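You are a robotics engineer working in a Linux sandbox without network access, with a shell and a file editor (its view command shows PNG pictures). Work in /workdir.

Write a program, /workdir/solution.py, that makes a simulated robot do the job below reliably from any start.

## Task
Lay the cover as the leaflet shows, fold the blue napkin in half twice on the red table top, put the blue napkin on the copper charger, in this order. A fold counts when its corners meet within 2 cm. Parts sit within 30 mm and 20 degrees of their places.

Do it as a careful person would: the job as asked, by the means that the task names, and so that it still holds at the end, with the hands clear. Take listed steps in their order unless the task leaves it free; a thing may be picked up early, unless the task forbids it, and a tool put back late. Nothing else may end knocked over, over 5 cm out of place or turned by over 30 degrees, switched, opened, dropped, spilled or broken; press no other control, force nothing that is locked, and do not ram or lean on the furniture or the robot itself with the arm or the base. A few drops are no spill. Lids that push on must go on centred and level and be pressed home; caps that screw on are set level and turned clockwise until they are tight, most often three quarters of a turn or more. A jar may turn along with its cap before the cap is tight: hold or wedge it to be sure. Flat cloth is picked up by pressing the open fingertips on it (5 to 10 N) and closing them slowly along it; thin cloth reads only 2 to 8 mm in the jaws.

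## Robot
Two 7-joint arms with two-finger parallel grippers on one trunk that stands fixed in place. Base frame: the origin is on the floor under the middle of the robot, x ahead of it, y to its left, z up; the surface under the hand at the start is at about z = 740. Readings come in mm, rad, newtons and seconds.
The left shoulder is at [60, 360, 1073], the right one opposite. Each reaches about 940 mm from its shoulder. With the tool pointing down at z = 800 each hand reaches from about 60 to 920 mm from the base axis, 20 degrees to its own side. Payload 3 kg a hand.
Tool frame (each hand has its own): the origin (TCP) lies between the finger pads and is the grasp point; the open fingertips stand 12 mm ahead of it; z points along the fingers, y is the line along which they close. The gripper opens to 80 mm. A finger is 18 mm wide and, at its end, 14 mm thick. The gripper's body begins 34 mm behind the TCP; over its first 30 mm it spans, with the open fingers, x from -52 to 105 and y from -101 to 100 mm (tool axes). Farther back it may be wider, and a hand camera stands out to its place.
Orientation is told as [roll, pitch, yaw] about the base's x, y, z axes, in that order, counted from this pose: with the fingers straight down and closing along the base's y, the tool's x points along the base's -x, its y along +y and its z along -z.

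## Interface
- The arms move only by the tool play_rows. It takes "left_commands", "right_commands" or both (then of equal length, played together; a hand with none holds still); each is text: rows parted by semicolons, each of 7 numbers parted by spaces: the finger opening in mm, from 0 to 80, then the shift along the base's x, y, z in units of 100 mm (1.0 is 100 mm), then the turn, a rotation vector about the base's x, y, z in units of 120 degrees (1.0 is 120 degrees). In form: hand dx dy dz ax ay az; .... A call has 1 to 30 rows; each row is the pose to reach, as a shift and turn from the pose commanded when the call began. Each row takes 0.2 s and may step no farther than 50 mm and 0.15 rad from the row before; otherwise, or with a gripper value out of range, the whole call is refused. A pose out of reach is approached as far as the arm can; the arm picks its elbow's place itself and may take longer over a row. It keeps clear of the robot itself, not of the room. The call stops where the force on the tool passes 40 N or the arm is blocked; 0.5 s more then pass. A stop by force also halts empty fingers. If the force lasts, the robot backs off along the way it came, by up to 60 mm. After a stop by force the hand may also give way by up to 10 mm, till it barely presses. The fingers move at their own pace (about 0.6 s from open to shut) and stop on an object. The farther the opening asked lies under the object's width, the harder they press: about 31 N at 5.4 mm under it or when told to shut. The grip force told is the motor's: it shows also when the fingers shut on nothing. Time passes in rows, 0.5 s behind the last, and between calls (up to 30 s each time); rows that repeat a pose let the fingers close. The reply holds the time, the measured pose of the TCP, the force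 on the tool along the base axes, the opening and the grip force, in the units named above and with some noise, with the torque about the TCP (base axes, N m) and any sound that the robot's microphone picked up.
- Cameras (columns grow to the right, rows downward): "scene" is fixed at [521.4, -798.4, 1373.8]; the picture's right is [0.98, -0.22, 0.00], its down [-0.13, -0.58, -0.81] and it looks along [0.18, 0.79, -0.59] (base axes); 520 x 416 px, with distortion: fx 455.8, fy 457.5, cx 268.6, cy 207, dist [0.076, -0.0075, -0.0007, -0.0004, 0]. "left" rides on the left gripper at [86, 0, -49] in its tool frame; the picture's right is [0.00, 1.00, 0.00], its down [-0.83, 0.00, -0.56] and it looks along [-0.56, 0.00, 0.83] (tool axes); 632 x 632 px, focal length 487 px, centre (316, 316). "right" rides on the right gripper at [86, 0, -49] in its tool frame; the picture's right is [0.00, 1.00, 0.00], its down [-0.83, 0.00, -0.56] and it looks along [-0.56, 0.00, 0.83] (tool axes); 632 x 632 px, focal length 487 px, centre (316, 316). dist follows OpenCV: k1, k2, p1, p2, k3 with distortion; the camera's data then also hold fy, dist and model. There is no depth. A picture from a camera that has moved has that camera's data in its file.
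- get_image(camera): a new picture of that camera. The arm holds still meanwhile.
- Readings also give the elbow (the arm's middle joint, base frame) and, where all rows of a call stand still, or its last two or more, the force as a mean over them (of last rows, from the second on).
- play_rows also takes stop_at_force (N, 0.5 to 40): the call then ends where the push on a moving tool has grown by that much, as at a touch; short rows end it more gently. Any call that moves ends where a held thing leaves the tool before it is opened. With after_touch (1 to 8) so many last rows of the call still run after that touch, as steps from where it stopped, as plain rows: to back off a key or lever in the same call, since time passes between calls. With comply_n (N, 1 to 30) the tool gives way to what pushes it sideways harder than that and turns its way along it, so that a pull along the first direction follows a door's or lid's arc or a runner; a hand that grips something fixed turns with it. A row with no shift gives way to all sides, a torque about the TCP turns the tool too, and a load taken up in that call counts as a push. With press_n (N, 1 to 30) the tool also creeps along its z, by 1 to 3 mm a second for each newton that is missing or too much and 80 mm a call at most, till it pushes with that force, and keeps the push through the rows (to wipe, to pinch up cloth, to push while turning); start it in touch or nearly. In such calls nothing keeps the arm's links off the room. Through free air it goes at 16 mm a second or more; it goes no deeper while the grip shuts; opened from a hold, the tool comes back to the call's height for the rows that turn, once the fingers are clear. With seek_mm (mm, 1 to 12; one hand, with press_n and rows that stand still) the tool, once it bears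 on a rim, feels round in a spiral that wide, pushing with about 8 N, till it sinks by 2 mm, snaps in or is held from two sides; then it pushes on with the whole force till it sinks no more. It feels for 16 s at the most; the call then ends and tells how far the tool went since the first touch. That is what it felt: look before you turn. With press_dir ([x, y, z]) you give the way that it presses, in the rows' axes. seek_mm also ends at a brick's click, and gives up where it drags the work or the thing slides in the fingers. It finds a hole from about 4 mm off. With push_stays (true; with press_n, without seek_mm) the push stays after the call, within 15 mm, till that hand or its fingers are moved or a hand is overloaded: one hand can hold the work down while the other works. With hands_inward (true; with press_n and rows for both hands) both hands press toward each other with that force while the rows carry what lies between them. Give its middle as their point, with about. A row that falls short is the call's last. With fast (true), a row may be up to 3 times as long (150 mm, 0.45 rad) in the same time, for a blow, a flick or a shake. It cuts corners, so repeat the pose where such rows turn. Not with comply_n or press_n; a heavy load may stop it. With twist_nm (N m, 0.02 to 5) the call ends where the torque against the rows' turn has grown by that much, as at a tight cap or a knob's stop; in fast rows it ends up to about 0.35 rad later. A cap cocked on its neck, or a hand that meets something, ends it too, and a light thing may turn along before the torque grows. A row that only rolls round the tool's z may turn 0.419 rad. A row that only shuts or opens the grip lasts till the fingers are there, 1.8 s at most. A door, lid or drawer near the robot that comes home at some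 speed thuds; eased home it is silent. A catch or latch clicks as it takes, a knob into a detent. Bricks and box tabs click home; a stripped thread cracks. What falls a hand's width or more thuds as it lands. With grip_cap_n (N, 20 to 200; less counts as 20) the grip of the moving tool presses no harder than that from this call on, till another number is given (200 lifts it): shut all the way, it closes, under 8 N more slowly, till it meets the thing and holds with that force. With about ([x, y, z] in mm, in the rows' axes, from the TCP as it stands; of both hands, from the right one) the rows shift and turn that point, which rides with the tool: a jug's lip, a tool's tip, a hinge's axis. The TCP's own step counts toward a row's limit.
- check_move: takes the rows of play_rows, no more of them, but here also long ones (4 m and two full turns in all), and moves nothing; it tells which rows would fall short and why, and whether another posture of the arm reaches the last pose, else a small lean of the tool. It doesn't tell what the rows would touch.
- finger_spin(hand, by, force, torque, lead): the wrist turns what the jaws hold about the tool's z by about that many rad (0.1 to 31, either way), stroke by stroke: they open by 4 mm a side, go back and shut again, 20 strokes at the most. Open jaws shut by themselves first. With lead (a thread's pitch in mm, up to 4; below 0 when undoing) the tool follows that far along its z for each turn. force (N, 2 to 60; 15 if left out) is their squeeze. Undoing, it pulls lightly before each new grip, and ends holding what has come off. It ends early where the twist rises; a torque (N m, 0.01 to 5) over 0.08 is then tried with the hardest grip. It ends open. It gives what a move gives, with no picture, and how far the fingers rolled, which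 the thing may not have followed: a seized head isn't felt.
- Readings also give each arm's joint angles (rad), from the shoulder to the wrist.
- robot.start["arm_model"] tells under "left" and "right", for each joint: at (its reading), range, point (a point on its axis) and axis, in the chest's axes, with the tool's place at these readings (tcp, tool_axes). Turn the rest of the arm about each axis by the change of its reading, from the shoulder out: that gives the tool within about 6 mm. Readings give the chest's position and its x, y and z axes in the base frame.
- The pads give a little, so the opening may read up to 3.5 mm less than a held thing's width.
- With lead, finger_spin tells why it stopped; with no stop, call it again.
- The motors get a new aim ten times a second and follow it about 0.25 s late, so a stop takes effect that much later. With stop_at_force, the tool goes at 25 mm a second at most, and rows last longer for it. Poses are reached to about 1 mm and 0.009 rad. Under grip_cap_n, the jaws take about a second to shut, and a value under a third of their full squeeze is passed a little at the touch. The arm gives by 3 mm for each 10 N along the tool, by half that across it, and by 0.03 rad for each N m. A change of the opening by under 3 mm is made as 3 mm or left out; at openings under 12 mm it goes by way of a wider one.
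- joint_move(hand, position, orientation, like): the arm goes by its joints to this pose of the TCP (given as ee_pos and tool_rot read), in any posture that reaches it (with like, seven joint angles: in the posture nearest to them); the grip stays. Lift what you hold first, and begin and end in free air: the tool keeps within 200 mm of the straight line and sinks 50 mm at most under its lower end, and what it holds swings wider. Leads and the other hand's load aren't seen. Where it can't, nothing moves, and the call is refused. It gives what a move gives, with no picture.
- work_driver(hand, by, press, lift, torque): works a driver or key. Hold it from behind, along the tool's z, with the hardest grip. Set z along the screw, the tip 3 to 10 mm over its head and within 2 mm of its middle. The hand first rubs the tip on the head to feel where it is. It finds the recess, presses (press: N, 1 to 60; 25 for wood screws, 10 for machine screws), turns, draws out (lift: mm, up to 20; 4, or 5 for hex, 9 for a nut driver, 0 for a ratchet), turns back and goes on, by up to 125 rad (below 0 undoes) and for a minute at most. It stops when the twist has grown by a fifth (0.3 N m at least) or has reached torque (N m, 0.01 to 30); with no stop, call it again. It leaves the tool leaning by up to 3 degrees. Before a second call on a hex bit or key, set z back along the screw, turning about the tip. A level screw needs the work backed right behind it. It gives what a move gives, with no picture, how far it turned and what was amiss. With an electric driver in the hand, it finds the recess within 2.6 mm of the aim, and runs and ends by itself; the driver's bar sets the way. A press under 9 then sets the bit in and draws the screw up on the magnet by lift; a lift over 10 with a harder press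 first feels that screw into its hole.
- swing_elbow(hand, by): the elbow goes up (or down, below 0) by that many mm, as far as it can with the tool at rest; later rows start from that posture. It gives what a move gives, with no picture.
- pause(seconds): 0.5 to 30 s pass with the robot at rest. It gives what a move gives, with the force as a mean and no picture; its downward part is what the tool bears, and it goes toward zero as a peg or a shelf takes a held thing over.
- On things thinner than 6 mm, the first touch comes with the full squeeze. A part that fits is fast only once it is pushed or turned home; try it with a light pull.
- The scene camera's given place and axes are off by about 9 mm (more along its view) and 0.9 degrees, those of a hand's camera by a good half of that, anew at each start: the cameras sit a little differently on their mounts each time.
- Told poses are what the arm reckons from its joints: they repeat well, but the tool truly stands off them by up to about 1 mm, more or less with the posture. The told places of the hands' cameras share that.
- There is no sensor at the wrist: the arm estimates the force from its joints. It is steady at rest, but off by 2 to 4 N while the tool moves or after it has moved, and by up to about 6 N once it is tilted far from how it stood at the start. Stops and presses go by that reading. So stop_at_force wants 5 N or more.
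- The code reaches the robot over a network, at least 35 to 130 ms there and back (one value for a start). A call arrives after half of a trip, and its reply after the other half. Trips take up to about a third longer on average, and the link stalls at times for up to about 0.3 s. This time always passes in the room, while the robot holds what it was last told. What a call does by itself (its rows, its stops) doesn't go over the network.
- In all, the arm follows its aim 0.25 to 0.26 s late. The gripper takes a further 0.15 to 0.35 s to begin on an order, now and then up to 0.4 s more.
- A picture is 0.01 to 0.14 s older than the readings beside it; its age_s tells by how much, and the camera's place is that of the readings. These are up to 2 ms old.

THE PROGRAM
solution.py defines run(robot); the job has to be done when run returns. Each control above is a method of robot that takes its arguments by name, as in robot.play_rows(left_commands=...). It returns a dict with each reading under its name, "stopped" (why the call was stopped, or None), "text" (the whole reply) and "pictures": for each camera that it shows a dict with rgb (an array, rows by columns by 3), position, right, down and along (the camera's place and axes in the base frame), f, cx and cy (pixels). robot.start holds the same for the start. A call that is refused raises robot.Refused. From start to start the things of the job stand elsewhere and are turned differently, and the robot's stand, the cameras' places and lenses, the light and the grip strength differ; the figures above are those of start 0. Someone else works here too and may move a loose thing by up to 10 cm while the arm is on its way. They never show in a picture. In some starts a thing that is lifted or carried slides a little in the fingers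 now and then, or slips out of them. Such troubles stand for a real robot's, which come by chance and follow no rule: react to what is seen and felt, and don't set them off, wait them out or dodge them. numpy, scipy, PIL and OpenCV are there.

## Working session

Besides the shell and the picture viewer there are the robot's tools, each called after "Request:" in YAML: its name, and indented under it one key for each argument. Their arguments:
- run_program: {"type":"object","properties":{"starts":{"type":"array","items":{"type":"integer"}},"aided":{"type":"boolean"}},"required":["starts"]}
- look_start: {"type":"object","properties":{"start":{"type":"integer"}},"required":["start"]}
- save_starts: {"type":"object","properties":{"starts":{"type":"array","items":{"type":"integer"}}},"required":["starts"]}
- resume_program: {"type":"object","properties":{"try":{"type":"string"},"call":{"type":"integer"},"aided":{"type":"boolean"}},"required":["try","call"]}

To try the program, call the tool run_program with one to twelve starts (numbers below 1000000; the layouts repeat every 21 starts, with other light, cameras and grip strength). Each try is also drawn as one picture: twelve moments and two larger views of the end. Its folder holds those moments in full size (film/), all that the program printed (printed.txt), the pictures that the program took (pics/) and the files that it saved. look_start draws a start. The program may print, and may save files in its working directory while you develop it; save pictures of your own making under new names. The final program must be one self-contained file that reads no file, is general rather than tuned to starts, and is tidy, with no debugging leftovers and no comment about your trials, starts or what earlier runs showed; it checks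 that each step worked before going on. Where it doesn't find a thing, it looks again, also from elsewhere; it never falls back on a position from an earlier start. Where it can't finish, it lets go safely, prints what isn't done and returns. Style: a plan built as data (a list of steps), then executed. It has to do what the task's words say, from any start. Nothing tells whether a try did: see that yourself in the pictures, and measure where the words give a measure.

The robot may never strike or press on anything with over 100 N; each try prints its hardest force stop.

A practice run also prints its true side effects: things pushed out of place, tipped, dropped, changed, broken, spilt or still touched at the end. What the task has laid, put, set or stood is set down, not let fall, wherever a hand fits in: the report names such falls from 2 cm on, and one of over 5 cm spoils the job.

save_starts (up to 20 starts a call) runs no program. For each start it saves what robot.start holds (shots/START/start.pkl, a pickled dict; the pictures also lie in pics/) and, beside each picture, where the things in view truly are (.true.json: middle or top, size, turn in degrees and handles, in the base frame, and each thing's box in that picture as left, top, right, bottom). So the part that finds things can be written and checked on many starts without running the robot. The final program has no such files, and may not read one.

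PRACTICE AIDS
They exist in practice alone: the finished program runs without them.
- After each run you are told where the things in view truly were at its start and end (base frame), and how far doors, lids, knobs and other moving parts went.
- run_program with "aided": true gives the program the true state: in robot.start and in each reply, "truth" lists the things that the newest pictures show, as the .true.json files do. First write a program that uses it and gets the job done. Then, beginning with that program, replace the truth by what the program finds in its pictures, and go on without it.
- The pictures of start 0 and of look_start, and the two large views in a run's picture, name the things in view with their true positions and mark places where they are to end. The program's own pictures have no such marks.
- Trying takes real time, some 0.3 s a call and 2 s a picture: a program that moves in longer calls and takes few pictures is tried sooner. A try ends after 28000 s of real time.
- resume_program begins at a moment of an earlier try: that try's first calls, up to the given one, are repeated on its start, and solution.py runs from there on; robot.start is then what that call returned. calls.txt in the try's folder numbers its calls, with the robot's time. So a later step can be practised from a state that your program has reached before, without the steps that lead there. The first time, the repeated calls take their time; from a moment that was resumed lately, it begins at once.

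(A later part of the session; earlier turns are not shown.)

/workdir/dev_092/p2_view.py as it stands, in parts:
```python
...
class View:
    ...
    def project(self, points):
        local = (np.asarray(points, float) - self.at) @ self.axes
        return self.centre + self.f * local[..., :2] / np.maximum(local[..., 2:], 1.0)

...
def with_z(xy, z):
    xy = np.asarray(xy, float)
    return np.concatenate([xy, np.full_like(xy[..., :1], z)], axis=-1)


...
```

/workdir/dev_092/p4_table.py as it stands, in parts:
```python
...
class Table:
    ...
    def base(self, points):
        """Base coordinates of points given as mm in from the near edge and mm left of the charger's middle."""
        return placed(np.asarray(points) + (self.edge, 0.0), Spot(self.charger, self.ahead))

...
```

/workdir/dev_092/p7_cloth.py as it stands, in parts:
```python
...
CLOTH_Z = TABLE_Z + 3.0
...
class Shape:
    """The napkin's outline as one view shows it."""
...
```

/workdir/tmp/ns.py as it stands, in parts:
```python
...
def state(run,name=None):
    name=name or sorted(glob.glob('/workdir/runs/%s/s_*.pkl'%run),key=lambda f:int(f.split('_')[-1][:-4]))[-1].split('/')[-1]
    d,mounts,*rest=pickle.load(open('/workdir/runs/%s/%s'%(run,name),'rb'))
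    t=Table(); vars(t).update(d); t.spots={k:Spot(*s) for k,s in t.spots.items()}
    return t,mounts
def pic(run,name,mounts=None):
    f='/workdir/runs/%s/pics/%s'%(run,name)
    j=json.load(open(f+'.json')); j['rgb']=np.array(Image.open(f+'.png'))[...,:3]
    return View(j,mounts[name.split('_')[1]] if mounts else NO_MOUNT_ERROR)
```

Request:
run_program:
  starts: [8001,8002,8003,8004,8005,8006,8007,8008,8009,8010,8011,8012]

```text
start 8001: the program ran to its end; ended at 694 s after 343 calls; force stops 0; side effects: none; picture: runs/092_start8001/film.png
truly, at the start (base frame, mm): dessert fork middle [831.0, 275.0, 746.0], turned -92.0 degrees; dessert spoon middle [764.0, 339.0, 747.0], turned -94.0 degrees; blue shot glass middle [736.0, 136.0, 774.0], turned -62.0 degrees; pink favour box middle [856.0, -436.0, 761.0], turned -82.0 degrees; gold tea light middle [813.0, 103.0, 755.0], turned -95.0 degrees; blue napkin middle [588.0, 220.0, 758.0], its own corners [[619.0, 304.0, 742.0], [673.0, 174.0, 741.0], [638.0, 104.0, 741.0], [505.0, 228.0, 741.0]], 29% lying open; red table top top [810.0, 0.0, 740.0], turned -90.0 degrees; cover charger top [650.0, -170.0, 745.0], turned -90.0 degrees; copper charger middle [650.0, -170.0, 747.0], turned -90.0 degrees
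truly, at the end (base frame, mm): dessert fork middle [629.0, 13.0, 746.0], turned 0.0 degrees; dessert spoon middle [627.0, -361.0, 747.0], turned 0.0 degrees; blue shot glass middle [798.0, -311.0, 774.0], turned -78.0 degrees; pink favour box middle [807.0, -42.0, 761.0], turned -92.0 degrees; gold tea light middle [844.0, -172.0, 755.0], turned 176.0 degrees; blue napkin middle [650.0, -166.0, 748.0], its own corners [[547.0, -216.0, 747.0], [548.0, -213.0, 746.0], [550.0, -216.0, 751.0], [551.0, -217.0, 751.0]], 26% lying open; red table top top [810.0, 0.0, 740.0], turned -90.0 degrees; cover charger top [649.0, -170.0, 745.0], turned -90.0 degrees
DONE []

start 8002: the program ran to its end; ended at 769 s after 387 calls; force stops 0; side effects: none; picture: runs/092_start8002/film.png
truly, at the start (base frame, mm): dessert fork middle [843.0, 246.0, 746.0], turned -92.0 degrees; dessert spoon middle [741.0, 292.0, 747.0], turned -111.0 degrees; blue shot glass middle [712.0, 145.0, 774.0], turned -82.0 degrees; pink favour box middle [890.0, -280.0, 761.0], turned -88.0 degrees; gold tea light middle [766.0, 46.0, 755.0], turned -119.0 degrees; blue napkin middle [588.0, 220.0, 758.0], its own corners [[619.0, 305.0, 742.0], [673.0, 174.0, 741.0], [638.0, 104.0, 741.0], [505.0, 228.0, 741.0]], 29% lying open; red table top top [810.0, 0.0, 740.0], turned -90.0 degrees; cover charger top [650.0, -170.0, 745.0], turned -90.0 degrees; copper charger middle [650.0, -170.0, 747.0], turned -90.0 degrees; leaflet middle [1038.0, -25.0, 873.0], turned -95.0 degrees
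truly, at the end (base frame, mm): dessert fork middle [630.0, 9.0, 746.0], turned 0.0 degrees; dessert spoon middle [628.0, -362.0, 747.0], turned -1.0 degrees; blue shot glass middle [797.0, -311.0, 774.0], turned -81.0 degrees; pink favour box middle [809.0, -43.0, 761.0], turned -90.0 degrees; gold tea light middle [842.0, -172.0, 755.0], turned -134.0 degrees; blue napkin middle [650.0, -164.0, 748.0], its own corners [[567.0, -173.0, 748.0], [556.0, -230.0, 747.0], [555.0, -227.0, 748.0], [560.0, -232.0, 749.0]], 26% lying open; cover charger top [649.0, -170.0, 745.0], turned -90.0 degrees
DONE ["9@488 the napkin's free end does not lie flat", "9@551 the napkin's free end does not lie flat"]

start 8003: the program ran to its end; ended at 762 s after 372 calls; force stops 0; side effects: none; picture: runs/092_start8003/film.png
truly, at the start (base frame, mm): dessert fork middle [859.0, 298.0, 746.0], turned -75.0 degrees; dessert spoon middle [742.0, 292.0, 747.0], turned -87.0 degrees; blue shot glass middle [748.0, 29.0, 774.0], turned -87.0 degrees; pink favour box middle [903.0, -400.0, 761.0], turned -60.0 degrees; gold tea light middle [810.0, 65.0, 755.0], turned -94.0 degrees; blue napkin middle [588.0, 220.0, 758.0], its own corners [[619.0, 304.0, 742.0], [673.0, 174.0, 741.0], [638.0, 104.0, 741.0], [505.0, 228.0, 741.0]], 29% lying open; red table top top [810.0, 0.0, 740.0], turned -90.0 degrees; cover charger top [650.0, -170.0, 745.0], turned -90.0 degrees; copper charger middle [650.0, -170.0, 747.0], turned -90.0 degrees; leaflet middle [998.0, -30.0, 873.0], turned -99.0 degrees
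truly, at the end (base frame, mm): dessert fork middle [629.0, 11.0, 746.0], turned 0.0 degrees; dessert spoon middle [628.0, -362.0, 747.0], turned -1.0 degrees; blue shot glass middle [799.0, -311.0, 774.0], turned -103.0 degrees; pink favour box middle [806.0, -42.0, 761.0], turned -83.0 degrees; gold tea light middle [844.0, -171.0, 755.0], turned 146.0 degrees; blue napkin middle [651.0, -160.0, 748.0], its own corners [[556.0, -225.0, 748.0], [557.0, -227.0, 747.0], [555.0, -216.0, 748.0], [556.0, -215.0, 747.0]], 26% lying open; red table top top [810.0, 0.0, 740.0], turned -90.0 degrees; cover charger top [650.0, -170.0, 745.0], turned -90.0 degrees
DONE ["9@528 the napkin's free end does not lie flat"]

start 8004: the program ran to its end; ended at 791 s after 379 calls; force stops 0; side effects: none; picture: runs/092_start8004/film.png
truly, at the start (base frame, mm): dessert fork middle [827.0, 272.0, 746.0], turned -92.0 degrees; dessert spoon middle [762.0, 302.0, 747.0], turned -85.0 degrees; blue shot glass middle [733.0, 30.0, 774.0], turned -76.0 degrees; pink favour box middle [939.0, -376.0, 761.0], turned -44.0 degrees; gold tea light middle [699.0, 106.0, 755.0], turned -109.0 degrees; blue napkin middle [588.0, 220.0, 758.0], its own corners [[619.0, 305.0, 742.0], [673.0, 174.0, 741.0], [638.0, 104.0, 741.0], [505.0, 228.0, 741.0]], 29% lying open; red table top top [810.0, 0.0, 740.0], turned -90.0 degrees; cover charger top [650.0, -170.0, 745.0], turned -90.0 degrees; copper charger middle [650.0, -170.0, 747.0], turned -90.0 degrees
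truly, at the end (base frame, mm): dessert fork middle [627.0, 13.0, 746.0], turned 0.0 degrees; dessert spoon middle [628.0, -362.0, 747.0], turned 0.0 degrees; blue shot glass middle [797.0, -311.0, 774.0], turned -90.0 degrees; pink favour box middle [802.0, -41.0, 761.0], turned -1.0 degrees; gold tea light middle [842.0, -171.0, 755.0], turned -140.0 degrees; blue napkin middle [647.0, -165.0, 747.0], its own corners [[560.0, -239.0, 749.0], [561.0, -241.0, 748.0], [560.0, -238.0, 747.0], [563.0, -236.0, 746.0]], 26% lying open; red table top top [810.0, 0.0, 740.0], turned -90.0 degrees; cover charger top [649.0, -170.0, 745.0], turned -90.0 degrees
DONE ["9@559 the napkin's free end does not lie flat"]

start 8005: the program ran to its end; ended at 721 s after 351 calls; force stops 0; side effects: none; picture: runs/092_start8005/film.png
truly, at the start (base frame, mm): dessert fork middle [796.0, 271.0, 746.0], turned -73.0 degrees; dessert spoon middle [718.0, 260.0, 747.0], turned -85.0 degrees; blue shot glass middle [716.0, 118.0, 774.0], turned -95.0 degrees; pink favour box middle [706.0, -463.0, 761.0], turned -112.0 degrees; gold tea light middle [817.0, 105.0, 755.0], turned -66.0 degrees; blue napkin middle [588.0, 220.0, 758.0], its own corners [[619.0, 305.0, 742.0], [673.0, 174.0, 741.0], [638.0, 104.0, 741.0], [505.0, 228.0, 741.0]], 29% lying open; red table top top [810.0, 0.0, 740.0], turned -90.0 degrees; cover charger top [650.0, -170.0, 745.0], turned -90.0 degrees; copper charger middle [650.0, -170.0, 747.0], turned -90.0 degrees
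truly, at the end (base frame, mm): dessert fork middle [632.0, 8.0, 746.0], turned -1.0 degrees; dessert spoon middle [628.0, -358.0, 747.0], turned 0.0 degrees; blue shot glass middle [801.0, -306.0, 774.0], turned -114.0 degrees; pink favour box middle [807.0, -42.0, 761.0], turned -90.0 degrees; gold tea light middle [843.0, -172.0, 755.0], turned -157.0 degrees; blue napkin middle [651.0, -165.0, 748.0], its own corners [[562.0, -237.0, 748.0], [561.0, -236.0, 747.0], [563.0, -235.0, 750.0], [565.0, -236.0, 750.0]], 26% lying open; cover charger top [650.0, -170.0, 745.0], turned -90.0 degrees
DONE []

start 8006: the program ran to its end; ended at 771 s after 383 calls; force stops 0; side effects: none; picture: runs/092_start8006/film.png
truly, at the start (base frame, mm): dessert fork middle [852.0, 237.0, 746.0], turned -87.0 degrees; dessert spoon middle [757.0, 200.0, 747.0], turned -102.0 degrees; blue shot glass middle [735.0, 31.0, 774.0], turned -129.0 degrees; pink favour box middle [850.0, -356.0, 761.0], turned -91.0 degrees; gold tea light middle [828.0, 60.0, 755.0], turned -71.0 degrees; blue napkin middle [588.0, 220.0, 758.0], its own corners [[619.0, 305.0, 742.0], [673.0, 174.0, 741.0], [638.0, 104.0, 741.0], [505.0, 228.0, 741.0]], 29% lying open; red table top top [810.0, 0.0, 740.0], turned -90.0 degrees; cover charger top [650.0, -170.0, 745.0], turned -90.0 degrees; copper charger middle [650.0, -170.0, 747.0], turned -90.0 degrees
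truly, at the end (base frame, mm): dessert fork middle [630.0, 13.0, 746.0], turned 0.0 degrees; dessert spoon middle [627.0, -359.0, 747.0], turned 0.0 degrees; blue shot glass middle [798.0, -309.0, 774.0], turned -175.0 degrees; pink favour box middle [807.0, -40.0, 761.0], turned 180.0 degrees; gold tea light middle [842.0, -170.0, 755.0], turned -160.0 degrees; blue napkin middle [646.0, -166.0, 747.0], its own corners [[559.0, -242.0, 747.0], [558.0, -238.0, 747.0], [557.0, -235.0, 751.0], [560.0, -236.0, 751.0]], 26% lying open; cover charger top [645.0, -170.0, 745.0], turned -90.0 degrees
DONE []

start 8007: the program ran to its end; ended at 757 s after 379 calls; force stops 0; side effects: none; picture: runs/092_start8007/film.png
truly, at the start (base frame, mm): dessert fork middle [851.0, 334.0, 746.0], turned -79.0 degrees; dessert spoon middle [769.0, 304.0, 747.0], turned -81.0 degrees; blue shot glass middle [712.0, 153.0, 774.0], turned -67.0 degrees; pink favour box middle [817.0, -429.0, 761.0], turned -48.0 degrees; gold tea light middle [795.0, 77.0, 755.0], turned -83.0 degrees; blue napkin middle [588.0, 220.0, 758.0], its own corners [[619.0, 304.0, 742.0], [673.0, 174.0, 741.0], [638.0, 104.0, 741.0], [505.0, 228.0, 741.0]], 29% lying open; red table top top [810.0, 0.0, 740.0], turned -90.0 degrees; cover charger top [650.0, -170.0, 745.0], turned -90.0 degrees; copper charger middle [650.0, -170.0, 747.0], turned -90.0 degrees
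truly, at the end (base frame, mm): dessert fork middle [629.0, 12.0, 746.0], turned 0.0 degrees; dessert spoon middle [627.0, -359.0, 747.0], turned 0.0 degrees; blue shot glass middle [798.0, -307.0, 774.0], turned -77.0 degrees; pink favour box middle [808.0, -41.0, 761.0], turned -90.0 degrees; gold tea light middle [844.0, -171.0, 755.0], turned -119.0 degrees; blue napkin middle [653.0, -164.0, 747.0], its own corners [[727.0, -252.0, 753.0], [728.0, -247.0, 753.0], [730.0, -248.0, 748.0], [729.0, -249.0, 748.0]], 26% lying open; cover charger top [646.0, -168.0, 745.0], turned -89.0 degrees
DONE ['11@656 the arms find no way to the charger']

start 8008: the program ran to its end; ended at 870 s after 429 calls; force stops 0; side effects: none; picture: runs/092_start8008/film.png
truly, at the start (base frame, mm): dessert fork middle [855.0, 374.0, 746.0], turned -95.0 degrees; dessert spoon middle [741.0, 402.0, 747.0], turned -103.0 degrees; blue shot glass middle [840.0, 229.0, 774.0], turned -97.0 degrees; pink favour box middle [871.0, -311.0, 761.0], turned -49.0 degrees; gold tea light middle [731.0, 202.0, 755.0], turned -123.0 degrees; blue napkin middle [588.0, 320.0, 758.0], its own corners [[619.0, 405.0, 742.0], [673.0, 274.0, 741.0], [638.0, 204.0, 741.0], [505.0, 328.0, 741.0]], 29% lying open; red table top top [810.0, 100.0, 740.0], turned -90.0 degrees; cover charger top [650.0, -70.0, 745.0], turned -90.0 degrees; copper charger middle [650.0, -70.0, 747.0], turned -90.0 degrees
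truly, at the end (base frame, mm): dessert fork middle [630.0, 114.0, 746.0], turned -3.0 degrees; dessert spoon middle [628.0, -263.0, 747.0], turned -1.0 degrees; blue shot glass middle [463.0, 114.0, 760.0], turned 129.0 degrees; pink favour box middle [871.0, -311.0, 761.0], turned -49.0 degrees; gold tea light middle [731.0, 202.0, 755.0], turned -123.0 degrees; blue napkin middle [590.0, 320.0, 757.0], its own corners [[624.0, 407.0, 742.0], [673.0, 274.0, 741.0], [638.0, 204.0, 741.0], [505.0, 328.0, 741.0]], 30% lying open; red table top top [810.0, 100.0, 740.0], turned -90.0 degrees; cover charger top [650.0, -70.0, 745.0], turned -90.0 degrees
UNDONE ['3@432 the glass is not to be seen', '3@576 the glass is not to be seen', '3@724 the glass is not to be seen', '3@870 the glass is not to be seen']

start 8009: the program ran to its end; ended at 1233 s after 584 calls; force stops 0; side effects: none; picture: runs/092_start8009/film.png
truly, at the start (base frame, mm): dessert fork middle [826.0, 331.0, 746.0], turned -89.0 degrees; dessert spoon middle [746.0, 268.0, 747.0], turned -106.0 degrees; blue shot glass middle [713.0, 27.0, 774.0], turned -128.0 degrees; pink favour box middle [733.0, -426.0, 761.0], turned -62.0 degrees; gold tea light middle [781.0, 112.0, 755.0], turned -70.0 degrees; blue napkin middle [588.0, 220.0, 758.0], its own corners [[619.0, 304.0, 742.0], [673.0, 174.0, 741.0], [638.0, 104.0, 741.0], [505.0, 228.0, 741.0]], 29% lying open; red table top top [810.0, 0.0, 740.0], turned -90.0 degrees; cover charger top [650.0, -170.0, 745.0], turned -90.0 degrees; copper charger middle [650.0, -170.0, 747.0], turned -90.0 degrees
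truly, at the end (base frame, mm): dessert fork middle [628.0, 14.0, 746.0], turned 0.0 degrees; dessert spoon middle [627.0, -361.0, 747.0], turned -1.0 degrees; blue shot glass middle [798.0, -311.0, 774.0], turned -144.0 degrees; pink favour box middle [809.0, -43.0, 761.0], turned 180.0 degrees; gold tea light middle [843.0, -172.0, 755.0], turned -101.0 degrees; blue napkin middle [644.0, -161.0, 747.0], its own corners [[560.0, -238.0, 748.0], [559.0, -237.0, 747.0], [558.0, -234.0, 750.0], [563.0, -237.0, 751.0]], 26% lying open; cover charger top [644.0, -165.0, 745.0], turned -87.0 degrees
DONE ['1@117 no way to bring the fork to its place']

start 8010: the program ran to its end; ended at 691 s after 341 calls; force stops 0; side effects: none; picture: runs/092_start8010/film.png
truly, at the start (base frame, mm): dessert fork middle [776.0, 347.0, 746.0], turned -97.0 degrees; dessert spoon middle [710.0, 324.0, 747.0], turned -91.0 degrees; blue shot glass middle [752.0, 75.0, 774.0], turned -93.0 degrees; pink favour box middle [811.0, -431.0, 761.0], turned -98.0 degrees; gold tea light middle [834.0, 27.0, 755.0], turned -100.0 degrees; blue napkin middle [588.0, 220.0, 758.0], its own corners [[619.0, 304.0, 742.0], [673.0, 174.0, 741.0], [638.0, 104.0, 741.0], [505.0, 228.0, 741.0]], 29% lying open; red table top top [810.0, 0.0, 740.0], turned -90.0 degrees; cover charger top [650.0, -170.0, 745.0], turned -90.0 degrees; copper charger middle [650.0, -170.0, 747.0], turned -90.0 degrees
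truly, at the end (base frame, mm): dessert fork middle [631.0, 12.0, 746.0], turned 0.0 degrees; dessert spoon middle [628.0, -363.0, 747.0], turned 0.0 degrees; blue shot glass middle [798.0, -309.0, 774.0], turned -109.0 degrees; pink favour box middle [810.0, -41.0, 761.0], turned -180.0 degrees; gold tea light middle [844.0, -170.0, 755.0], turned 169.0 degrees; blue napkin middle [646.0, -165.0, 748.0], its own corners [[563.0, -243.0, 747.0], [560.0, -238.0, 747.0], [555.0, -236.0, 749.0], [560.0, -238.0, 749.0]], 26% lying open; red table top top [810.0, 0.0, 740.0], turned -90.0 degrees; cover charger top [644.0, -169.0, 745.0], turned -89.0 degrees
DONE []

start 8011: the program ran to its end; ended at 700 s after 341 calls; force stops 0; side effects: none; picture: runs/092_start8011/film.png
truly, at the start (base frame, mm): dessert fork middle [872.0, 289.0, 746.0], turned -83.0 degrees; dessert spoon middle [760.0, 275.0, 747.0], turned -99.0 degrees; blue shot glass middle [713.0, 51.0, 774.0], turned -63.0 degrees; pink favour box middle [866.0, -407.0, 761.0], turned -70.0 degrees; gold tea light middle [797.0, 51.0, 755.0], turned -92.0 degrees; blue napkin middle [588.0, 220.0, 758.0], its own corners [[619.0, 304.0, 742.0], [673.0, 174.0, 741.0], [638.0, 104.0, 741.0], [505.0, 228.0, 741.0]], 29% lying open; red table top top [810.0, 0.0, 740.0], turned -90.0 degrees; cover charger top [650.0, -170.0, 745.0], turned -90.0 degrees; copper charger middle [650.0, -170.0, 747.0], turned -90.0 degrees
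truly, at the end (base frame, mm): dessert fork middle [629.0, 8.0, 746.0], turned 1.0 degrees; dessert spoon middle [628.0, -359.0, 747.0], turned 0.0 degrees; blue shot glass middle [797.0, -311.0, 774.0], turned -78.0 degrees; pink favour box middle [807.0, -40.0, 761.0], turned 0.0 degrees; gold tea light middle [841.0, -169.0, 755.0], turned -121.0 degrees; blue napkin middle [649.0, -164.0, 747.0], its own corners [[563.0, -240.0, 747.0], [563.0, -237.0, 747.0], [561.0, -236.0, 750.0], [566.0, -238.0, 750.0]], 26% lying open; cover charger top [647.0, -169.0, 745.0], turned -89.0 degrees
DONE []

start 8012: the program ran to its end; ended at 764 s after 360 calls; force stops 0; side effects: none; picture: runs/092_start8012/film.png
truly, at the start (base frame, mm): dessert fork middle [902.0, 306.0, 746.0], turned -121.0 degrees; dessert spoon middle [773.0, 303.0, 747.0], turned -95.0 degrees; blue shot glass middle [764.0, 153.0, 774.0], turned -60.0 degrees; pink favour box middle [729.0, -399.0, 761.0], turned -93.0 degrees; gold tea light middle [748.0, 47.0, 755.0], turned -88.0 degrees; blue napkin middle [588.0, 220.0, 758.0], its own corners [[619.0, 304.0, 742.0], [673.0, 174.0, 741.0], [638.0, 104.0, 741.0], [505.0, 228.0, 741.0]], 29% lying open; red table top top [810.0, 0.0, 740.0], turned -90.0 degrees; cover charger top [650.0, -170.0, 745.0], turned -90.0 degrees; copper charger middle [650.0, -170.0, 747.0], turned -90.0 degrees
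truly, at the end (base frame, mm): dessert fork middle [628.0, 11.0, 746.0], turned 0.0 degrees; dessert spoon middle [627.0, -358.0, 747.0], turned -1.0 degrees; blue shot glass middle [797.0, -311.0, 774.0], turned -76.0 degrees; pink favour box middle [808.0, -42.0, 761.0], turned -90.0 degrees; gold tea light middle [843.0, -172.0, 755.0], turned -103.0 degrees; blue napkin middle [641.0, -162.0, 747.0], its own corners [[559.0, -243.0, 748.0], [557.0, -239.0, 747.0], [554.0, -236.0, 750.0], [562.0, -239.0, 750.0]], 26% lying open; cover charger top [641.0, -166.0, 745.0], turned -88.0 degrees
DONE []
```

```bash
cd /workdir; for s in 8002 8003 8004; do echo "#### $s"; sed -n '/== 8 /,$p' runs/092_start$s/log.txt | cut -c1-220; done
```

```text
#### 8002
== 8 fold the napkin in half  call 193 T 376
  look 383 [[16, 563], [22, 234], [340, 226], [324, 566]] size 313 335 turn 1 miss [2, 5, 10, 3] fill 0.95
  drag [-34, -40]
    end [-15, 563] expected [-18, 563]
    end [-14, 238] expected [-18, 234]
  scoop [[-15, 535], [-14, 266]]
   widths [1.6, 1.6] True
  taut 277 [[80, 539], [80, 262]]
  forces [-1.9, -0.6] [-0.6, -0.9, -0.9, 0.2, 0.0, 3.0, 0.3]
    end [315, 272] expected [323, 261]
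    end [-13, 277] expected [-10, 261]
  let go [[292, 292], [15, 290]] [1.6, 1.6]
  look 462 [[-19, 432], [-16, 268], [322, 272], [320, 434]] size 339 163 turn 1 miss [5, 3, 5, 3] fill 0.99
== 9 fold it in half again  call 231 T 462
  look 463 [[-19, 432], [-16, 268], [323, 272], [320, 435]] size 339 163 turn 1 miss [5, 3, 5, 3] fill 0.98
    end [-20, 433] expected [-19, 432]
    end [-17, 272] expected [-16, 268]
  scoop [[-20, 408], [-17, 289]]
   widths [2.2, 2.1] True
    end [185, 377] expected [190, 432]
    end [188, 270] expected [190, 265]
fold it in half again: the napkin's free end does not lie flat
  let go [[305, 452], [305, 333]] [2.2, 2.1]
== 9 fold it in half again  call 258 T 518
  look 520 [[6, 473], [11, 307], [347, 315], [344, 480]] size 337 165 turn 1 miss [3, 1, 2, 2] fill 0.99
    end [6, 471] expected [6, 473]
    end [10, 310] expected [11, 307]
  drag [-24, -28]
    end [-17, 473] expected [-18, 471]
    end [-18, 311] expected [-18, 310]
  scoop [[-17, 448], [-18, 328]]
   widths [2.2, 2.1] True
    end [191, 425] expected [190, 472]
    end [190, 305] expected [190, 305]
fold it in half again: the napkin's free end does not lie flat
  let go [[305, 453], [305, 332]] [2.2, 2.1]
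== 9 fold it in half again  call 293 T 581
  look 583 [[7, 451], [23, 286], [358, 317], [344, 482]] size 337 166 turn 5 miss [3, 2, 5, 14] fill 0.98
    end [6, 453] expected [7, 451]
    end [20, 290] expected [23, 286]
  drag [-24, -38]
    end [-18, 457] expected [-18, 453]
    end [-18, 294] expected [-18, 290]
  scoop [[-18, 432], [-18, 311]]
   widths [2.2, 2.1] True
    end [195, 445] expected [190, 455]
    end [173, 469] expected [190, 455]
    end [189, 290] expected [190, 288]
  open [[148, 430], [159, 308]] [2.2, 2.2] [[-15, -16, -85], [15, -16, 95]]
  look 636 [[44, 468], [23, 301], [191, 282], [208, 449]] size 167 168 turn -6 miss [2, 2, 5, 3] fill 0.98
== 10 turn its open side to the edge  call 325 T 636
  look 637 [[44, 467], [23, 300], [191, 282], [207, 449]] size 166 168 turn -6 miss [3, 2, 5, 3] fill 0.98
  look 666 [[5, 373], [93, 229], [236, 320], [149, 460]] size 168 167 turn 32 miss [2, 4, 3, 3] fill 0.98
  look 692 [[32, 418], [38, 251], [207, 257], [201, 422]] size 169 166 turn 2 miss [2, 3, 3, 4] fill 0.98
== 11 put the napkin on the charger  call 349 T 692
  look 706 [[32, 418], [38, 251], [207, 258], [201, 422]] size 169 166 turn 2 miss [2, 3, 3, 3] fill 0.98
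  drag [-50, -56]
    end [-20, 419] expected [-18, 418]
    end [-20, 256] expected [-18, 251]
  scoop [[-20, 395], [-20, 273]]
   widths [3.3, 2.6] True
   can False [[140, 339, 1389], [248, -277, 1326]]
   can True [[140, 339, 1389], [248, -277, 1326]]
  open [[158, 74], [134, -47]] [3.3, 2.6] [[24, -18, -101], [-24, -18, 79]]
  look 764 [[137, 102], [105, -60], [271, -90], [302, 70]] size 168 164 turn -11 miss [3, 4, 3, 4] fill 0.98
== 12 check the cover at the end  call 384 T 764
== 13 take the hands away  call 386 T 765
#### 8003
== 8 fold the napkin in half  call 208 T 417
  look 423 [[20, 571], [22, 241], [344, 230], [328, 570]] size 315 335 turn -0 miss [2, 5, 6, 3] fill 0.96
  drag [-38, -40]
    end [-13, 567] expected [-18, 571]
    end [-13, 239] expected [-18, 241]
  scoop [[-13, 539], [-13, 267]]
   widths [1.8, 1.8] True
  taut 284 [[80, 545], [80, 261]]
  forces [0.1, 0.2] [0.7, -0.1, -0.2, -0.3, 0.2, 3.4, -0.1]
    end [315, 273] expected [323, 261]
    end [-11, 276] expected [-10, 261]
  let go [[296, 292], [12, 289]] [1.6, 1.8]
  look 504 [[-16, 435], [-14, 271], [325, 273], [323, 436]] size 339 163 turn 0 miss [3, 5, 3, 3] fill 0.99
== 9 fold it in half again  call 247 T 504
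  look 505 [[-16, 435], [-14, 270], [325, 272], [323, 435]] size 339 164 turn 0 miss [4, 6, 3, 3] fill 0.98
    end [-16, 428] expected [-16, 435]
    end [-14, 269] expected [-14, 270]
  scoop [[-16, 403], [-14, 286]]
   widths [2.2, 2.2] True
    end [193, 382] expected [190, 428]
    end [195, 269] expected [190, 261]
fold it in half again: the napkin's free end does not lie flat
  let go [[305, 451], [305, 334]] [2.2, 2.0]
== 9 fold it in half again  call 274 T 560
  look 562 [[8, 485], [8, 318], [343, 315], [346, 479]] size 337 165 turn -1 miss [3, 1, 4, 2] fill 0.99
    end [8, 480] expected [8, 485]
    end [8, 316] expected [8, 318]
  drag [-26, -26]
    end [-16, 481] expected [-18, 480]
    end [-16, 316] expected [-18, 316]
  scoop [[-16, 456], [-16, 333]]
   widths [2.2, 2.2] True
    end [197, 471] expected [190, 478]
    end [186, 310] expected [190, 312]
    end [190, 471] expected [190, 478]
    end [181, 310] expected [190, 312]
  open [[162, 452], [155, 328]] [2.2, 2.2] [[-15, -16, -93], [15, -16, 87]]
  look 620 [[22, 482], [21, 312], [190, 311], [190, 478]] size 169 169 turn -0 miss [2, 2, 6, 3] fill 0.98
== 10 turn its open side to the edge  call 310 T 620
  look 621 [[22, 482], [21, 312], [190, 311], [190, 478]] size 169 169 turn -0 miss [2, 2, 6, 3] fill 0.98
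  look 648 [[7, 352], [126, 231], [243, 346], [128, 471]] size 166 170 turn 44 miss [2, 6, 5, 3] fill 0.98
  look 675 [[30, 417], [47, 249], [211, 267], [199, 434]] size 168 169 turn 6 miss [2, 5, 3, 4] fill 0.98
== 11 put the napkin on the charger  call 334 T 675
  look 694 [[30, 417], [47, 248], [212, 267], [199, 434]] size 168 169 turn 6 miss [3, 5, 3, 4] fill 0.98
  drag [-48, -65]
    end [-16, 418] expected [-18, 417]
    end [-20, 256] expected [-18, 248]
  scoop [[-16, 394], [-20, 273]]
   widths [3.2, 3.2] True
   can False [[140, 340, 1389], [249, -278, 1326]]
   can True [[140, 340, 1389], [249, -278, 1326]]
  open [[158, 73], [135, -46]] [3.2, 3.2] [[24, -19, -101], [-24, -19, 79]]
  look 755 [[142, 110], [104, -56], [267, -89], [304, 75]] size 166 169 turn -13 miss [3, 4, 3, 4] fill 0.98
== 12 check the cover at the end  call 369 T 755
== 13 take the hands away  call 371 T 756
#### 8004
== 8 fold the napkin in half  call 216 T 443
  look 450 [[20, 567], [24, 240], [340, 230], [343, 567]] size 319 332 turn -0 miss [2, 5, 11, 10] fill 0.94
  drag [-38, -42]
    end [-19, 565] expected [-18, 567]
    end [-15, 241] expected [-18, 240]
  scoop [[-19, 537], [-15, 269]]
   widths [1.7, 1.7] True
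  taut 280 [[80, 543], [80, 263]]
  forces [-0.7, -0.4] [0.2, 0.5, 0.8, 1.6, 2.1, 3.9, 0.7]
    end [314, 270] expected [323, 261]
    end [-12, 274] expected [-10, 261]
  let go [[293, 293], [13, 288]] [1.7, 1.7]
  look 532 [[-18, 430], [-14, 267], [324, 272], [321, 434]] size 339 163 turn 1 miss [5, 5, 5, 3] fill 0.98
== 9 fold it in half again  call 255 T 532
  look 534 [[-19, 430], [-15, 267], [323, 272], [320, 433]] size 339 163 turn 1 miss [6, 5, 5, 3] fill 0.98
    end [-19, 430] expected [-19, 430]
    end [-17, 270] expected [-15, 267]
  scoop [[-19, 405], [-17, 287]]
   widths [2.2, 2.2] True
    end [194, 400] expected [190, 429]
    end [191, 271] expected [190, 263]
fold it in half again: the napkin's free end does not lie flat
  let go [[305, 452], [305, 333]] [2.2, 2.2]
== 9 fold it in half again  call 282 T 589
  look 592 [[9, 475], [11, 309], [347, 315], [346, 478]] size 336 165 turn 1 miss [2, 1, 3, 2] fill 0.99
    end [7, 472] expected [9, 475]
    end [7, 311] expected [11, 309]
  drag [-25, -25]
    end [-16, 473] expected [-18, 472]
    end [-16, 312] expected [-18, 311]
  scoop [[-16, 448], [-16, 329]]
   widths [2.2, 2.2] True
    end [199, 469] expected [190, 472]
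    end [192, 312] expected [190, 305]
    end [180, 469] expected [190, 472]
    end [174, 312] expected [190, 305]
  open [[152, 449], [148, 330]] [2.2, 2.2] [[-15, -17, -92], [15, -17, 88]]
  look 649 [[13, 479], [7, 312], [177, 310], [179, 476]] size 168 167 turn -1 miss [2, 2, 4, 2] fill 0.98
== 10 turn its open side to the edge  call 318 T 649
  look 650 [[13, 480], [7, 312], [177, 309], [179, 476]] size 168 167 turn -1 miss [2, 2, 4, 2] fill 0.98
  look 678 [[1, 371], [89, 226], [230, 313], [145, 456]] size 166 168 turn 31 miss [2, 4, 1, 2] fill 0.98
  look 707 [[35, 424], [35, 256], [202, 259], [203, 423]] size 168 166 turn -0 miss [2, 3, 2, 2] fill 0.99
== 11 put the napkin on the charger  call 342 T 707
  look 724 [[34, 424], [34, 257], [201, 259], [202, 423]] size 167 166 turn -0 miss [2, 3, 2, 2] fill 0.99
  drag [-52, -52]
    end [-20, 423] expected [-18, 424]
    end [-20, 263] expected [-18, 257]
  scoop [[-20, 399], [-20, 280]]
   widths [3.1, 2.9] True
   can True [[139, 349, 1390], [233, -254, 1329]]
  open [[150, 67], [140, -52]] [3.1, 2.9] [[24, -19, -95], [-24, -19, 85]]
  look 785 [[123, 99], [110, -69], [275, -80], [288, 84]] size 166 167 turn -4 miss [4, 3, 2, 3] fill 0.98
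== 12 check the cover at the end  call 376 T 785
== 13 take the hands away  call 378 T 786
```

```bash
cd /workdir; cat runs/092_start8008/log.txt | cut -c1-220; echo; cat runs/092_start8009/log.txt | sed -n 1,45p | cut -c1-220; echo; sed -n '/== 11 /,$p' runs/092_start8007/log.txt | cut -c1-260; cat tmp/ns.py
```

```text
== 0 look the table over  call 0 T 0
== 1 lay the fork  call 42 T 62
  76 fork left c83 [858, 373, -95]->[631, 114, 0] lift [18, 22, 32, 47, 47, 57, 55, 16, 15]
   STOP 90.4 stopped in row 13 (left hand): the held thing left the tool; the commanded pose is now the measured one [] {'left': ([683, 253, 807, 4, 0, -51], [631, 114, 772, 0, 0, 0], [312, 348, 1280])}
moving the fork: the left hand did not get there (stopped in row 13 (left hand): the held thing left the tool; the commanded pose is now the measured one)
  98 fork left c91 [722, 296, -50]->[631, 114, 0] lift [46, 46, 46, 18]
== 2 lay the spoon  call 71 T 119
  134 spoon left c59 [744, 402, -102]->[610, 160, 0] lift [18, 18, 48, 48, 58, 58]
  168 spoon right c63 [614, 162, 0]->[631, -259, 0] lift [33, 33, 33, 33, 29, 32, 35, 35]
== 3 lay the glass  call 102 T 189
  201 glass left c56 [844, 229, 0]->[530, 160, 0] lift [18, 68, 68, 68, 46, 46]
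  236 glass right c40 [531, 164, 0]->[800, -210, 0] lift [52, 52, 53, 53, 43, 43, 53, 53, 53]
   STOP 248.4 stopped in row 10 (right hand): the held thing left the tool; the commanded pose is now the measured one [] {'right': ([570, 87, 839, 0, 0, 66], [800, -210, 839, 0, 0, 30], [331, -274, 1234])}
moving the glass: the right hand did not get there (stopped in row 10 (right hand): the held thing left the tool; the commanded pose is now the measured one)
lay the glass: the glass is not to be seen
== 3 lay the glass  call 216 T 432
lay the glass: the glass is not to be seen
== 3 lay the glass  call 287 T 576
lay the glass: the glass is not to be seen
== 3 lay the glass  call 358 T 724
lay the glass: the glass is not to be seen

== 0 look the table over  call 0 T 0
== 1 lay the fork  call 39 T 55
  65 glass right c40 [714, 28, 0]->[610, -560, 0] lift [18, 18, 53, 53, 43, 43, 53, 53, 18, 18, 18, 18]
lay the fork: no way to bring the fork to its place
== 1 lay the fork  call 70 T 117
  131 fork left c61 [828, 330, -89]->[630, 13, 0] lift [32, 32, 32, 46, 46, 46, 18]
== 2 lay the spoon  call 87 T 152
  166 spoon left c61 [749, 266, -105]->[670, 100, 30] lift [18, 18, 48, 48, 48, 48, 48]
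  198 spoon right c63 [670, 102, 30]->[629, -360, 0] lift [32, 32, 32, 32, 32, 32, 32, 32, 32]
== 3 lay the glass  call 118 T 220
  227 glass right c40 [610, -560, 0]->[798, -311, 0] lift [18, 18, 18, 18, 18, 53, 53, 53, 53]
== 4 lay the favour box  call 134 T 254
  261 favour box right c80 [735, -426, 29]->[809, -42, 0] lift [18, 18, 18, 49, 49, 49, 42, 39, 49, 49, 49, 49]
== 5 lay the tea light  call 151 T 296
  329 tea light right c113 [687, -357, 0]->[843, -171, 0] lift [43, 43, 43, 43, 43]
moving the tea light: it is not in the fingers
  385 tea light right c55 [659, -377, 0]->[750, -420, 0] lift [43, 43, 18, 18]
  432 tea light right c52 [656, -384, 0]->[750, -420, 0] lift [43, 43, 18]
moving the tea light: it is not in the fingers
  510 tea light right c53 [663, -370, 0]->[750, -420, 0] lift [43, 43, 19]
moving the tea light: it is not in the fingers
  591 tea light right c54 [656, -364, 0]->[750, -420, 0] lift [43, 43, 18]
moving the tea light: it is not in the fingers
  634 tea light right c54 [642, -361, 0]->[750, -420, 0] lift [43, 43, 18]
moving the tea light: it is not in the fingers
  677 tea light right c74 [629, -354, 0]->[710, -440, 0] lift [43, 43, 18]
  776 spoon right c41 [658, -459, 20]->[629, -360, 0] lift [18, 18, 18]
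  802 tea light left c40 [783, 111, 0]->[710, 80, 0] lift [18, 18]
  829 tea light right c67 [709, 81, 0]->[843, -171, 0] lift [42, 43, 43, 43, 43, 43, 43]
== 6 spread the napkin  call 399 T 855
  look 864 [[55, 463], [-2, 349], [174, 254], [244, 436]] size 190 160 turn -27 miss [15, 27, 20, 14] fill 1.00
  corners left [([220, 341], 165, 95, [40, 40], 0.11), ([187, 275], 139, 83, [30, 75], 0.01), ([219, 403], -168, 72, [22, 30], 0.08), ([94, 274], 43, 85, [16, 75], 0.17), ([232, 417], 135, 75, [16, 30], 0.1), ([44, 317],
  corners left [([324, 371], -164, 94, [30, 75], 0.02), ([183, 243], 123, 86, [40, 55], 0.02)]
  pinch left True [288, 368, -119] 2.2 0.0
  corners right [([177, 237], 117, 86, [75, 75], 0.01)]
  pinch right True [155, 265, 72] 2.2 0.0
  take_corners True area 0.28
  taut 295 [[100, 540], [100, 245]]
  forces [0.2, 0.6] [0.9, 1.0, 0.5, 0.6, 1.8, 4.8, 0.3]
  let go [[305, 537], [305, 256]] [2.2, 2.2]
  look 959 [[18, 565], [23, 237], [335, 226], [325, 568]] size 310 335 turn 1 miss [3, 5, 10, 2] fill 0.95
== 7 check the cover before folding  call 453 T 959
== 8 fold the napkin in half  call 457 T 966
  look 973 [[19, 566], [23, 237], [336, 227], [325, 569]] size 309 335 turn 1 miss [2, 5, 10, 1] fill 0.95
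  drag [-37, -41]

== 11 put the napkin on the charger  call 306 T 608
  look 622 [[32, 425], [30, 259], [198, 257], [199, 423]] size 168 166 turn -0 miss [3, 3, 2, 3] fill 0.99
  drag [-50, -48]
    end [-16, 423] expected [-18, 425]
    end [-16, 261] expected [-18, 259]
  scoop [[-16, 399], [-16, 278]]
   widths [3.7, 3.1] True
   can False [[133, 303, 1386], [211, -231, 1332]]
   can False [[133, 303, 1386], [211, -231, 1332]]
   can False [[133, 303, 1386], [211, -231, 1332]]
   can False [[133, 303, 1386], [211, -231, 1332]]
   can False [[133, 303, 1386], [211, -231, 1332]]
put the napkin on the charger: the arms find no way to the charger
  let go [[305, 453], [305, 332]] [3.1, 3.1]
== 11 put the napkin on the charger  call 344 T 684
  look 693 [[198, 475], [202, 309], [372, 314], [367, 482]] size 169 167 turn 2 miss [3, 3, 4, 3] fill 0.97
  drag [-216, -220]
    end [-19, 474] expected [-18, 475]
    end [-19, 312] expected [-18, 309]
  scoop [[-19, 450], [-19, 329]]
   widths [2.7, 3.1] True
   can True [[132, 292, 1384], [268, -252, 1301]]
  open [[151, 68], [140, -53]] [2.7, 3.1] [[24, -18, -95], [-24, -18, 85]]
  look 752 [[118, 92], [112, -70], [278, -81], [287, 86]] size 168 165 turn -2 miss [6, 3, 3, 2] fill 0.97
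== 12 check the cover at the end  call 376 T 752
== 13 take the hands away  call 378 T 753
import json,pickle,glob,sys,numpy as np
from PIL import Image
exec(''.join(open('/workdir/dev/'+f).read() for f in 'p1_motion.py p2_view.py p3_parts.py p4_table.py p5_cell.py p6_cover.py p7_cloth.py p8_napkin.py p9_job.py'.split()))
np.set_printoptions(precision=1, suppress=True, linewidth=200)
def state(run,name=None):
    name=name or sorted(glob.glob('/workdir/runs/%s/s_*.pkl'%run),key=lambda f:int(f.split('_')[-1][:-4]))[-1].split('/')[-1]
    d,mounts,*rest=pickle.load(open('/workdir/runs/%s/%s'%(run,name),'rb'))
    t=Table(); vars(t).update(d); t.spots={k:Spot(*s) for k,s in t.spots.items()}
    return t,mounts
def pic(run,name,mounts=None):
    f='/workdir/runs/%s/pics/%s'%(run,name)
    j=json.load(open(f+'.json')); j['rgb']=np.array(Image.open(f+'.png'))[...,:3]
    return View(j,mounts[name.split('_')[1]] if mounts else NO_MOUNT_ERROR)
```

```bash
cd /workdir; ls runs/092_start8002/pics | grep png | tr '\n' ' '; echo; sed -n 236,260p runs/092_start8002/calls.txt | cut -c1-120; cat tmp/t8.py; cat dev/mont.py
```

```text
000_left.png 000_right.png 000_scene.png 001_right.png 004_right.png 007_right.png 009_right.png 011_right.png 014_right.png 016_right.png 020_left.png 022_left.png 024_left.png 027_left.png 029_left.png 032_left.png 034_left.png 038_right.png 041_right.png 044_right.png 048_left.png 052_right.png 056_left.png 059_left.png 072_left.png 076_right.png 080_left.png 083_left.png 094_left.png 098_right.png 100_right.png 111_right.png 113_right.png 116_right.png 118_right.png 130_right.png 133_right.png 135_right.png 138_right.png 149_right.png 152_right.png 154_right.png 156_right.png 168_right.png 172_left.png 175_left.png 182_left.png 191_right.png 227_left.png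 231_right.png 234_left.png 244_left.png 245_right.png 263_left.png 264_right.png 273_left.png 275_left.png 279_left.png 280_right.png 289_left.png 290_right.png 304_left.png 308_left.png 309_right.png 316_left.png 317_right.png 326_left.png 327_right.png 341_left.png 345_left.png 346_right.png 353_left.png 354_right.png 363_left.png 364_right.png 373_left.png 375_left.png 386_left.png 398_left.png 402_right.png 405_left.png 415_left.png 416_right.png 435_right.png 437_right.png 
236 471.3 s play_rows
237 471.4 s get_image
238 471.5 s get_image
239 473.9 s play_rows
240 478.8 s play_rows
241 481.8 s play_rows
242 484.6 s play_rows
243 485.7 s swing_elbow
244 486.9 s swing_elbow
245 488.2 s play_rows
246 488.3 s get_image
247 488.4 s get_image
248 490.4 s play_rows
249 495.1 s play_rows
250 497.7 s play_rows
251 499.0 s play_rows
252 500.4 s play_rows
253 501.9 s play_rows
254 502.7 s play_rows
255 507.1 s play_rows
256 508.8 s joint_move
257 513.0 s play_rows
258 517.5 s joint_move
259 519.9 s play_rows
260 520.0 s get_image
exec(open('/workdir/tmp/ns.py').read())
out=[]
for run,n in [('091_start7002','320_right'),('091_start7010','279_right'),('087_start6207','299_left')]:
    t,m=state(run); v=pic(run,n,m); s=Shape(v,t)
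    im=np.clip(v.rgb,0,255).astype(np.uint8).copy()
    px=v.project(with_z(t.base(s.outline),CLOTH_Z)).astype(np.int32)
    cv2.polylines(im,[px],True,(255,255,0),1); out.append(im); print(s.area)
Image.fromarray(np.hstack(out)).save('/workdir/tmp/a.png')
import sys,glob,cv2,numpy as np
# usage: mont.py out cols size files...
out,cols,size=sys.argv[1],int(sys.argv[2]),int(sys.argv[3])
fs=[]
for a in sys.argv[4:]: fs+=sorted(glob.glob(a))
ims=[]
for f in fs:
    im=cv2.imread(f); s=size/max(im.shape[:2]); im=cv2.resize(im,None,fx=s,fy=s,interpolation=cv2.INTER_AREA if s<1 else cv2.INTER_CUBIC)
    cv2.putText(im,f.split('/')[-1][:-4] if len(set(x.split('/')[1] for x in fs))==1 else f.split('/')[1]+' '+f.split('/')[-1][:-4],(4,16),0,0.5,(0,255,0),1); ims.append(im)
H=max(i.shape[0] for i in ims); W=max(i.shape[1] for i in ims)
ims=[cv2.copyMakeBorder(i,0,H-i.shape[0],0,W-i.shape[1],0) for i in ims]
while len(ims)%cols: ims.append(np.zeros_like(ims[0]))
cv2.imwrite(out,np.vstack([np.hstack(ims[r:r+cols]) for r in range(0,len(ims),cols)]))
```

```bash
cd /workdir; cat > tmp/t8.py <<'EOF'
exec(open('/workdir/tmp/ns.py').read())
out=[]
for a in sys.argv[1:]:
    run,n=a.split('/')
    t,m=state(run); v=pic(run,n,m); s=Shape(v,t)
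    im=np.clip(v.rgb,0,255).astype(np.uint8).copy()
    px=v.project(with_z(t.base(s.outline),CLOTH_Z)).astype(np.int32)
    cv2.polylines(im,[px],True,(255,255,0),1); cv2.putText(im,a,(4,16),0,0.5,(0,255,0),1); out.append(im); print(s.area)
while len(out)%3: out.append(out[0]*0)
Image.fromarray(np.vstack([np.hstack(out[i:i+3]) for i in range(0,len(out),3)])).save('/workdir/tmp/a.png')
EOF
python3 tmp/t8.py 092_start8002/289_left 092_start8002/290_right 092_start8002/316_left 092_start8002/353_left 092_start8002/363_left 092_start8002/364_right
```

```text
34248.0
33504.5
23673.5
23231.0
32884.5
33781.0
```

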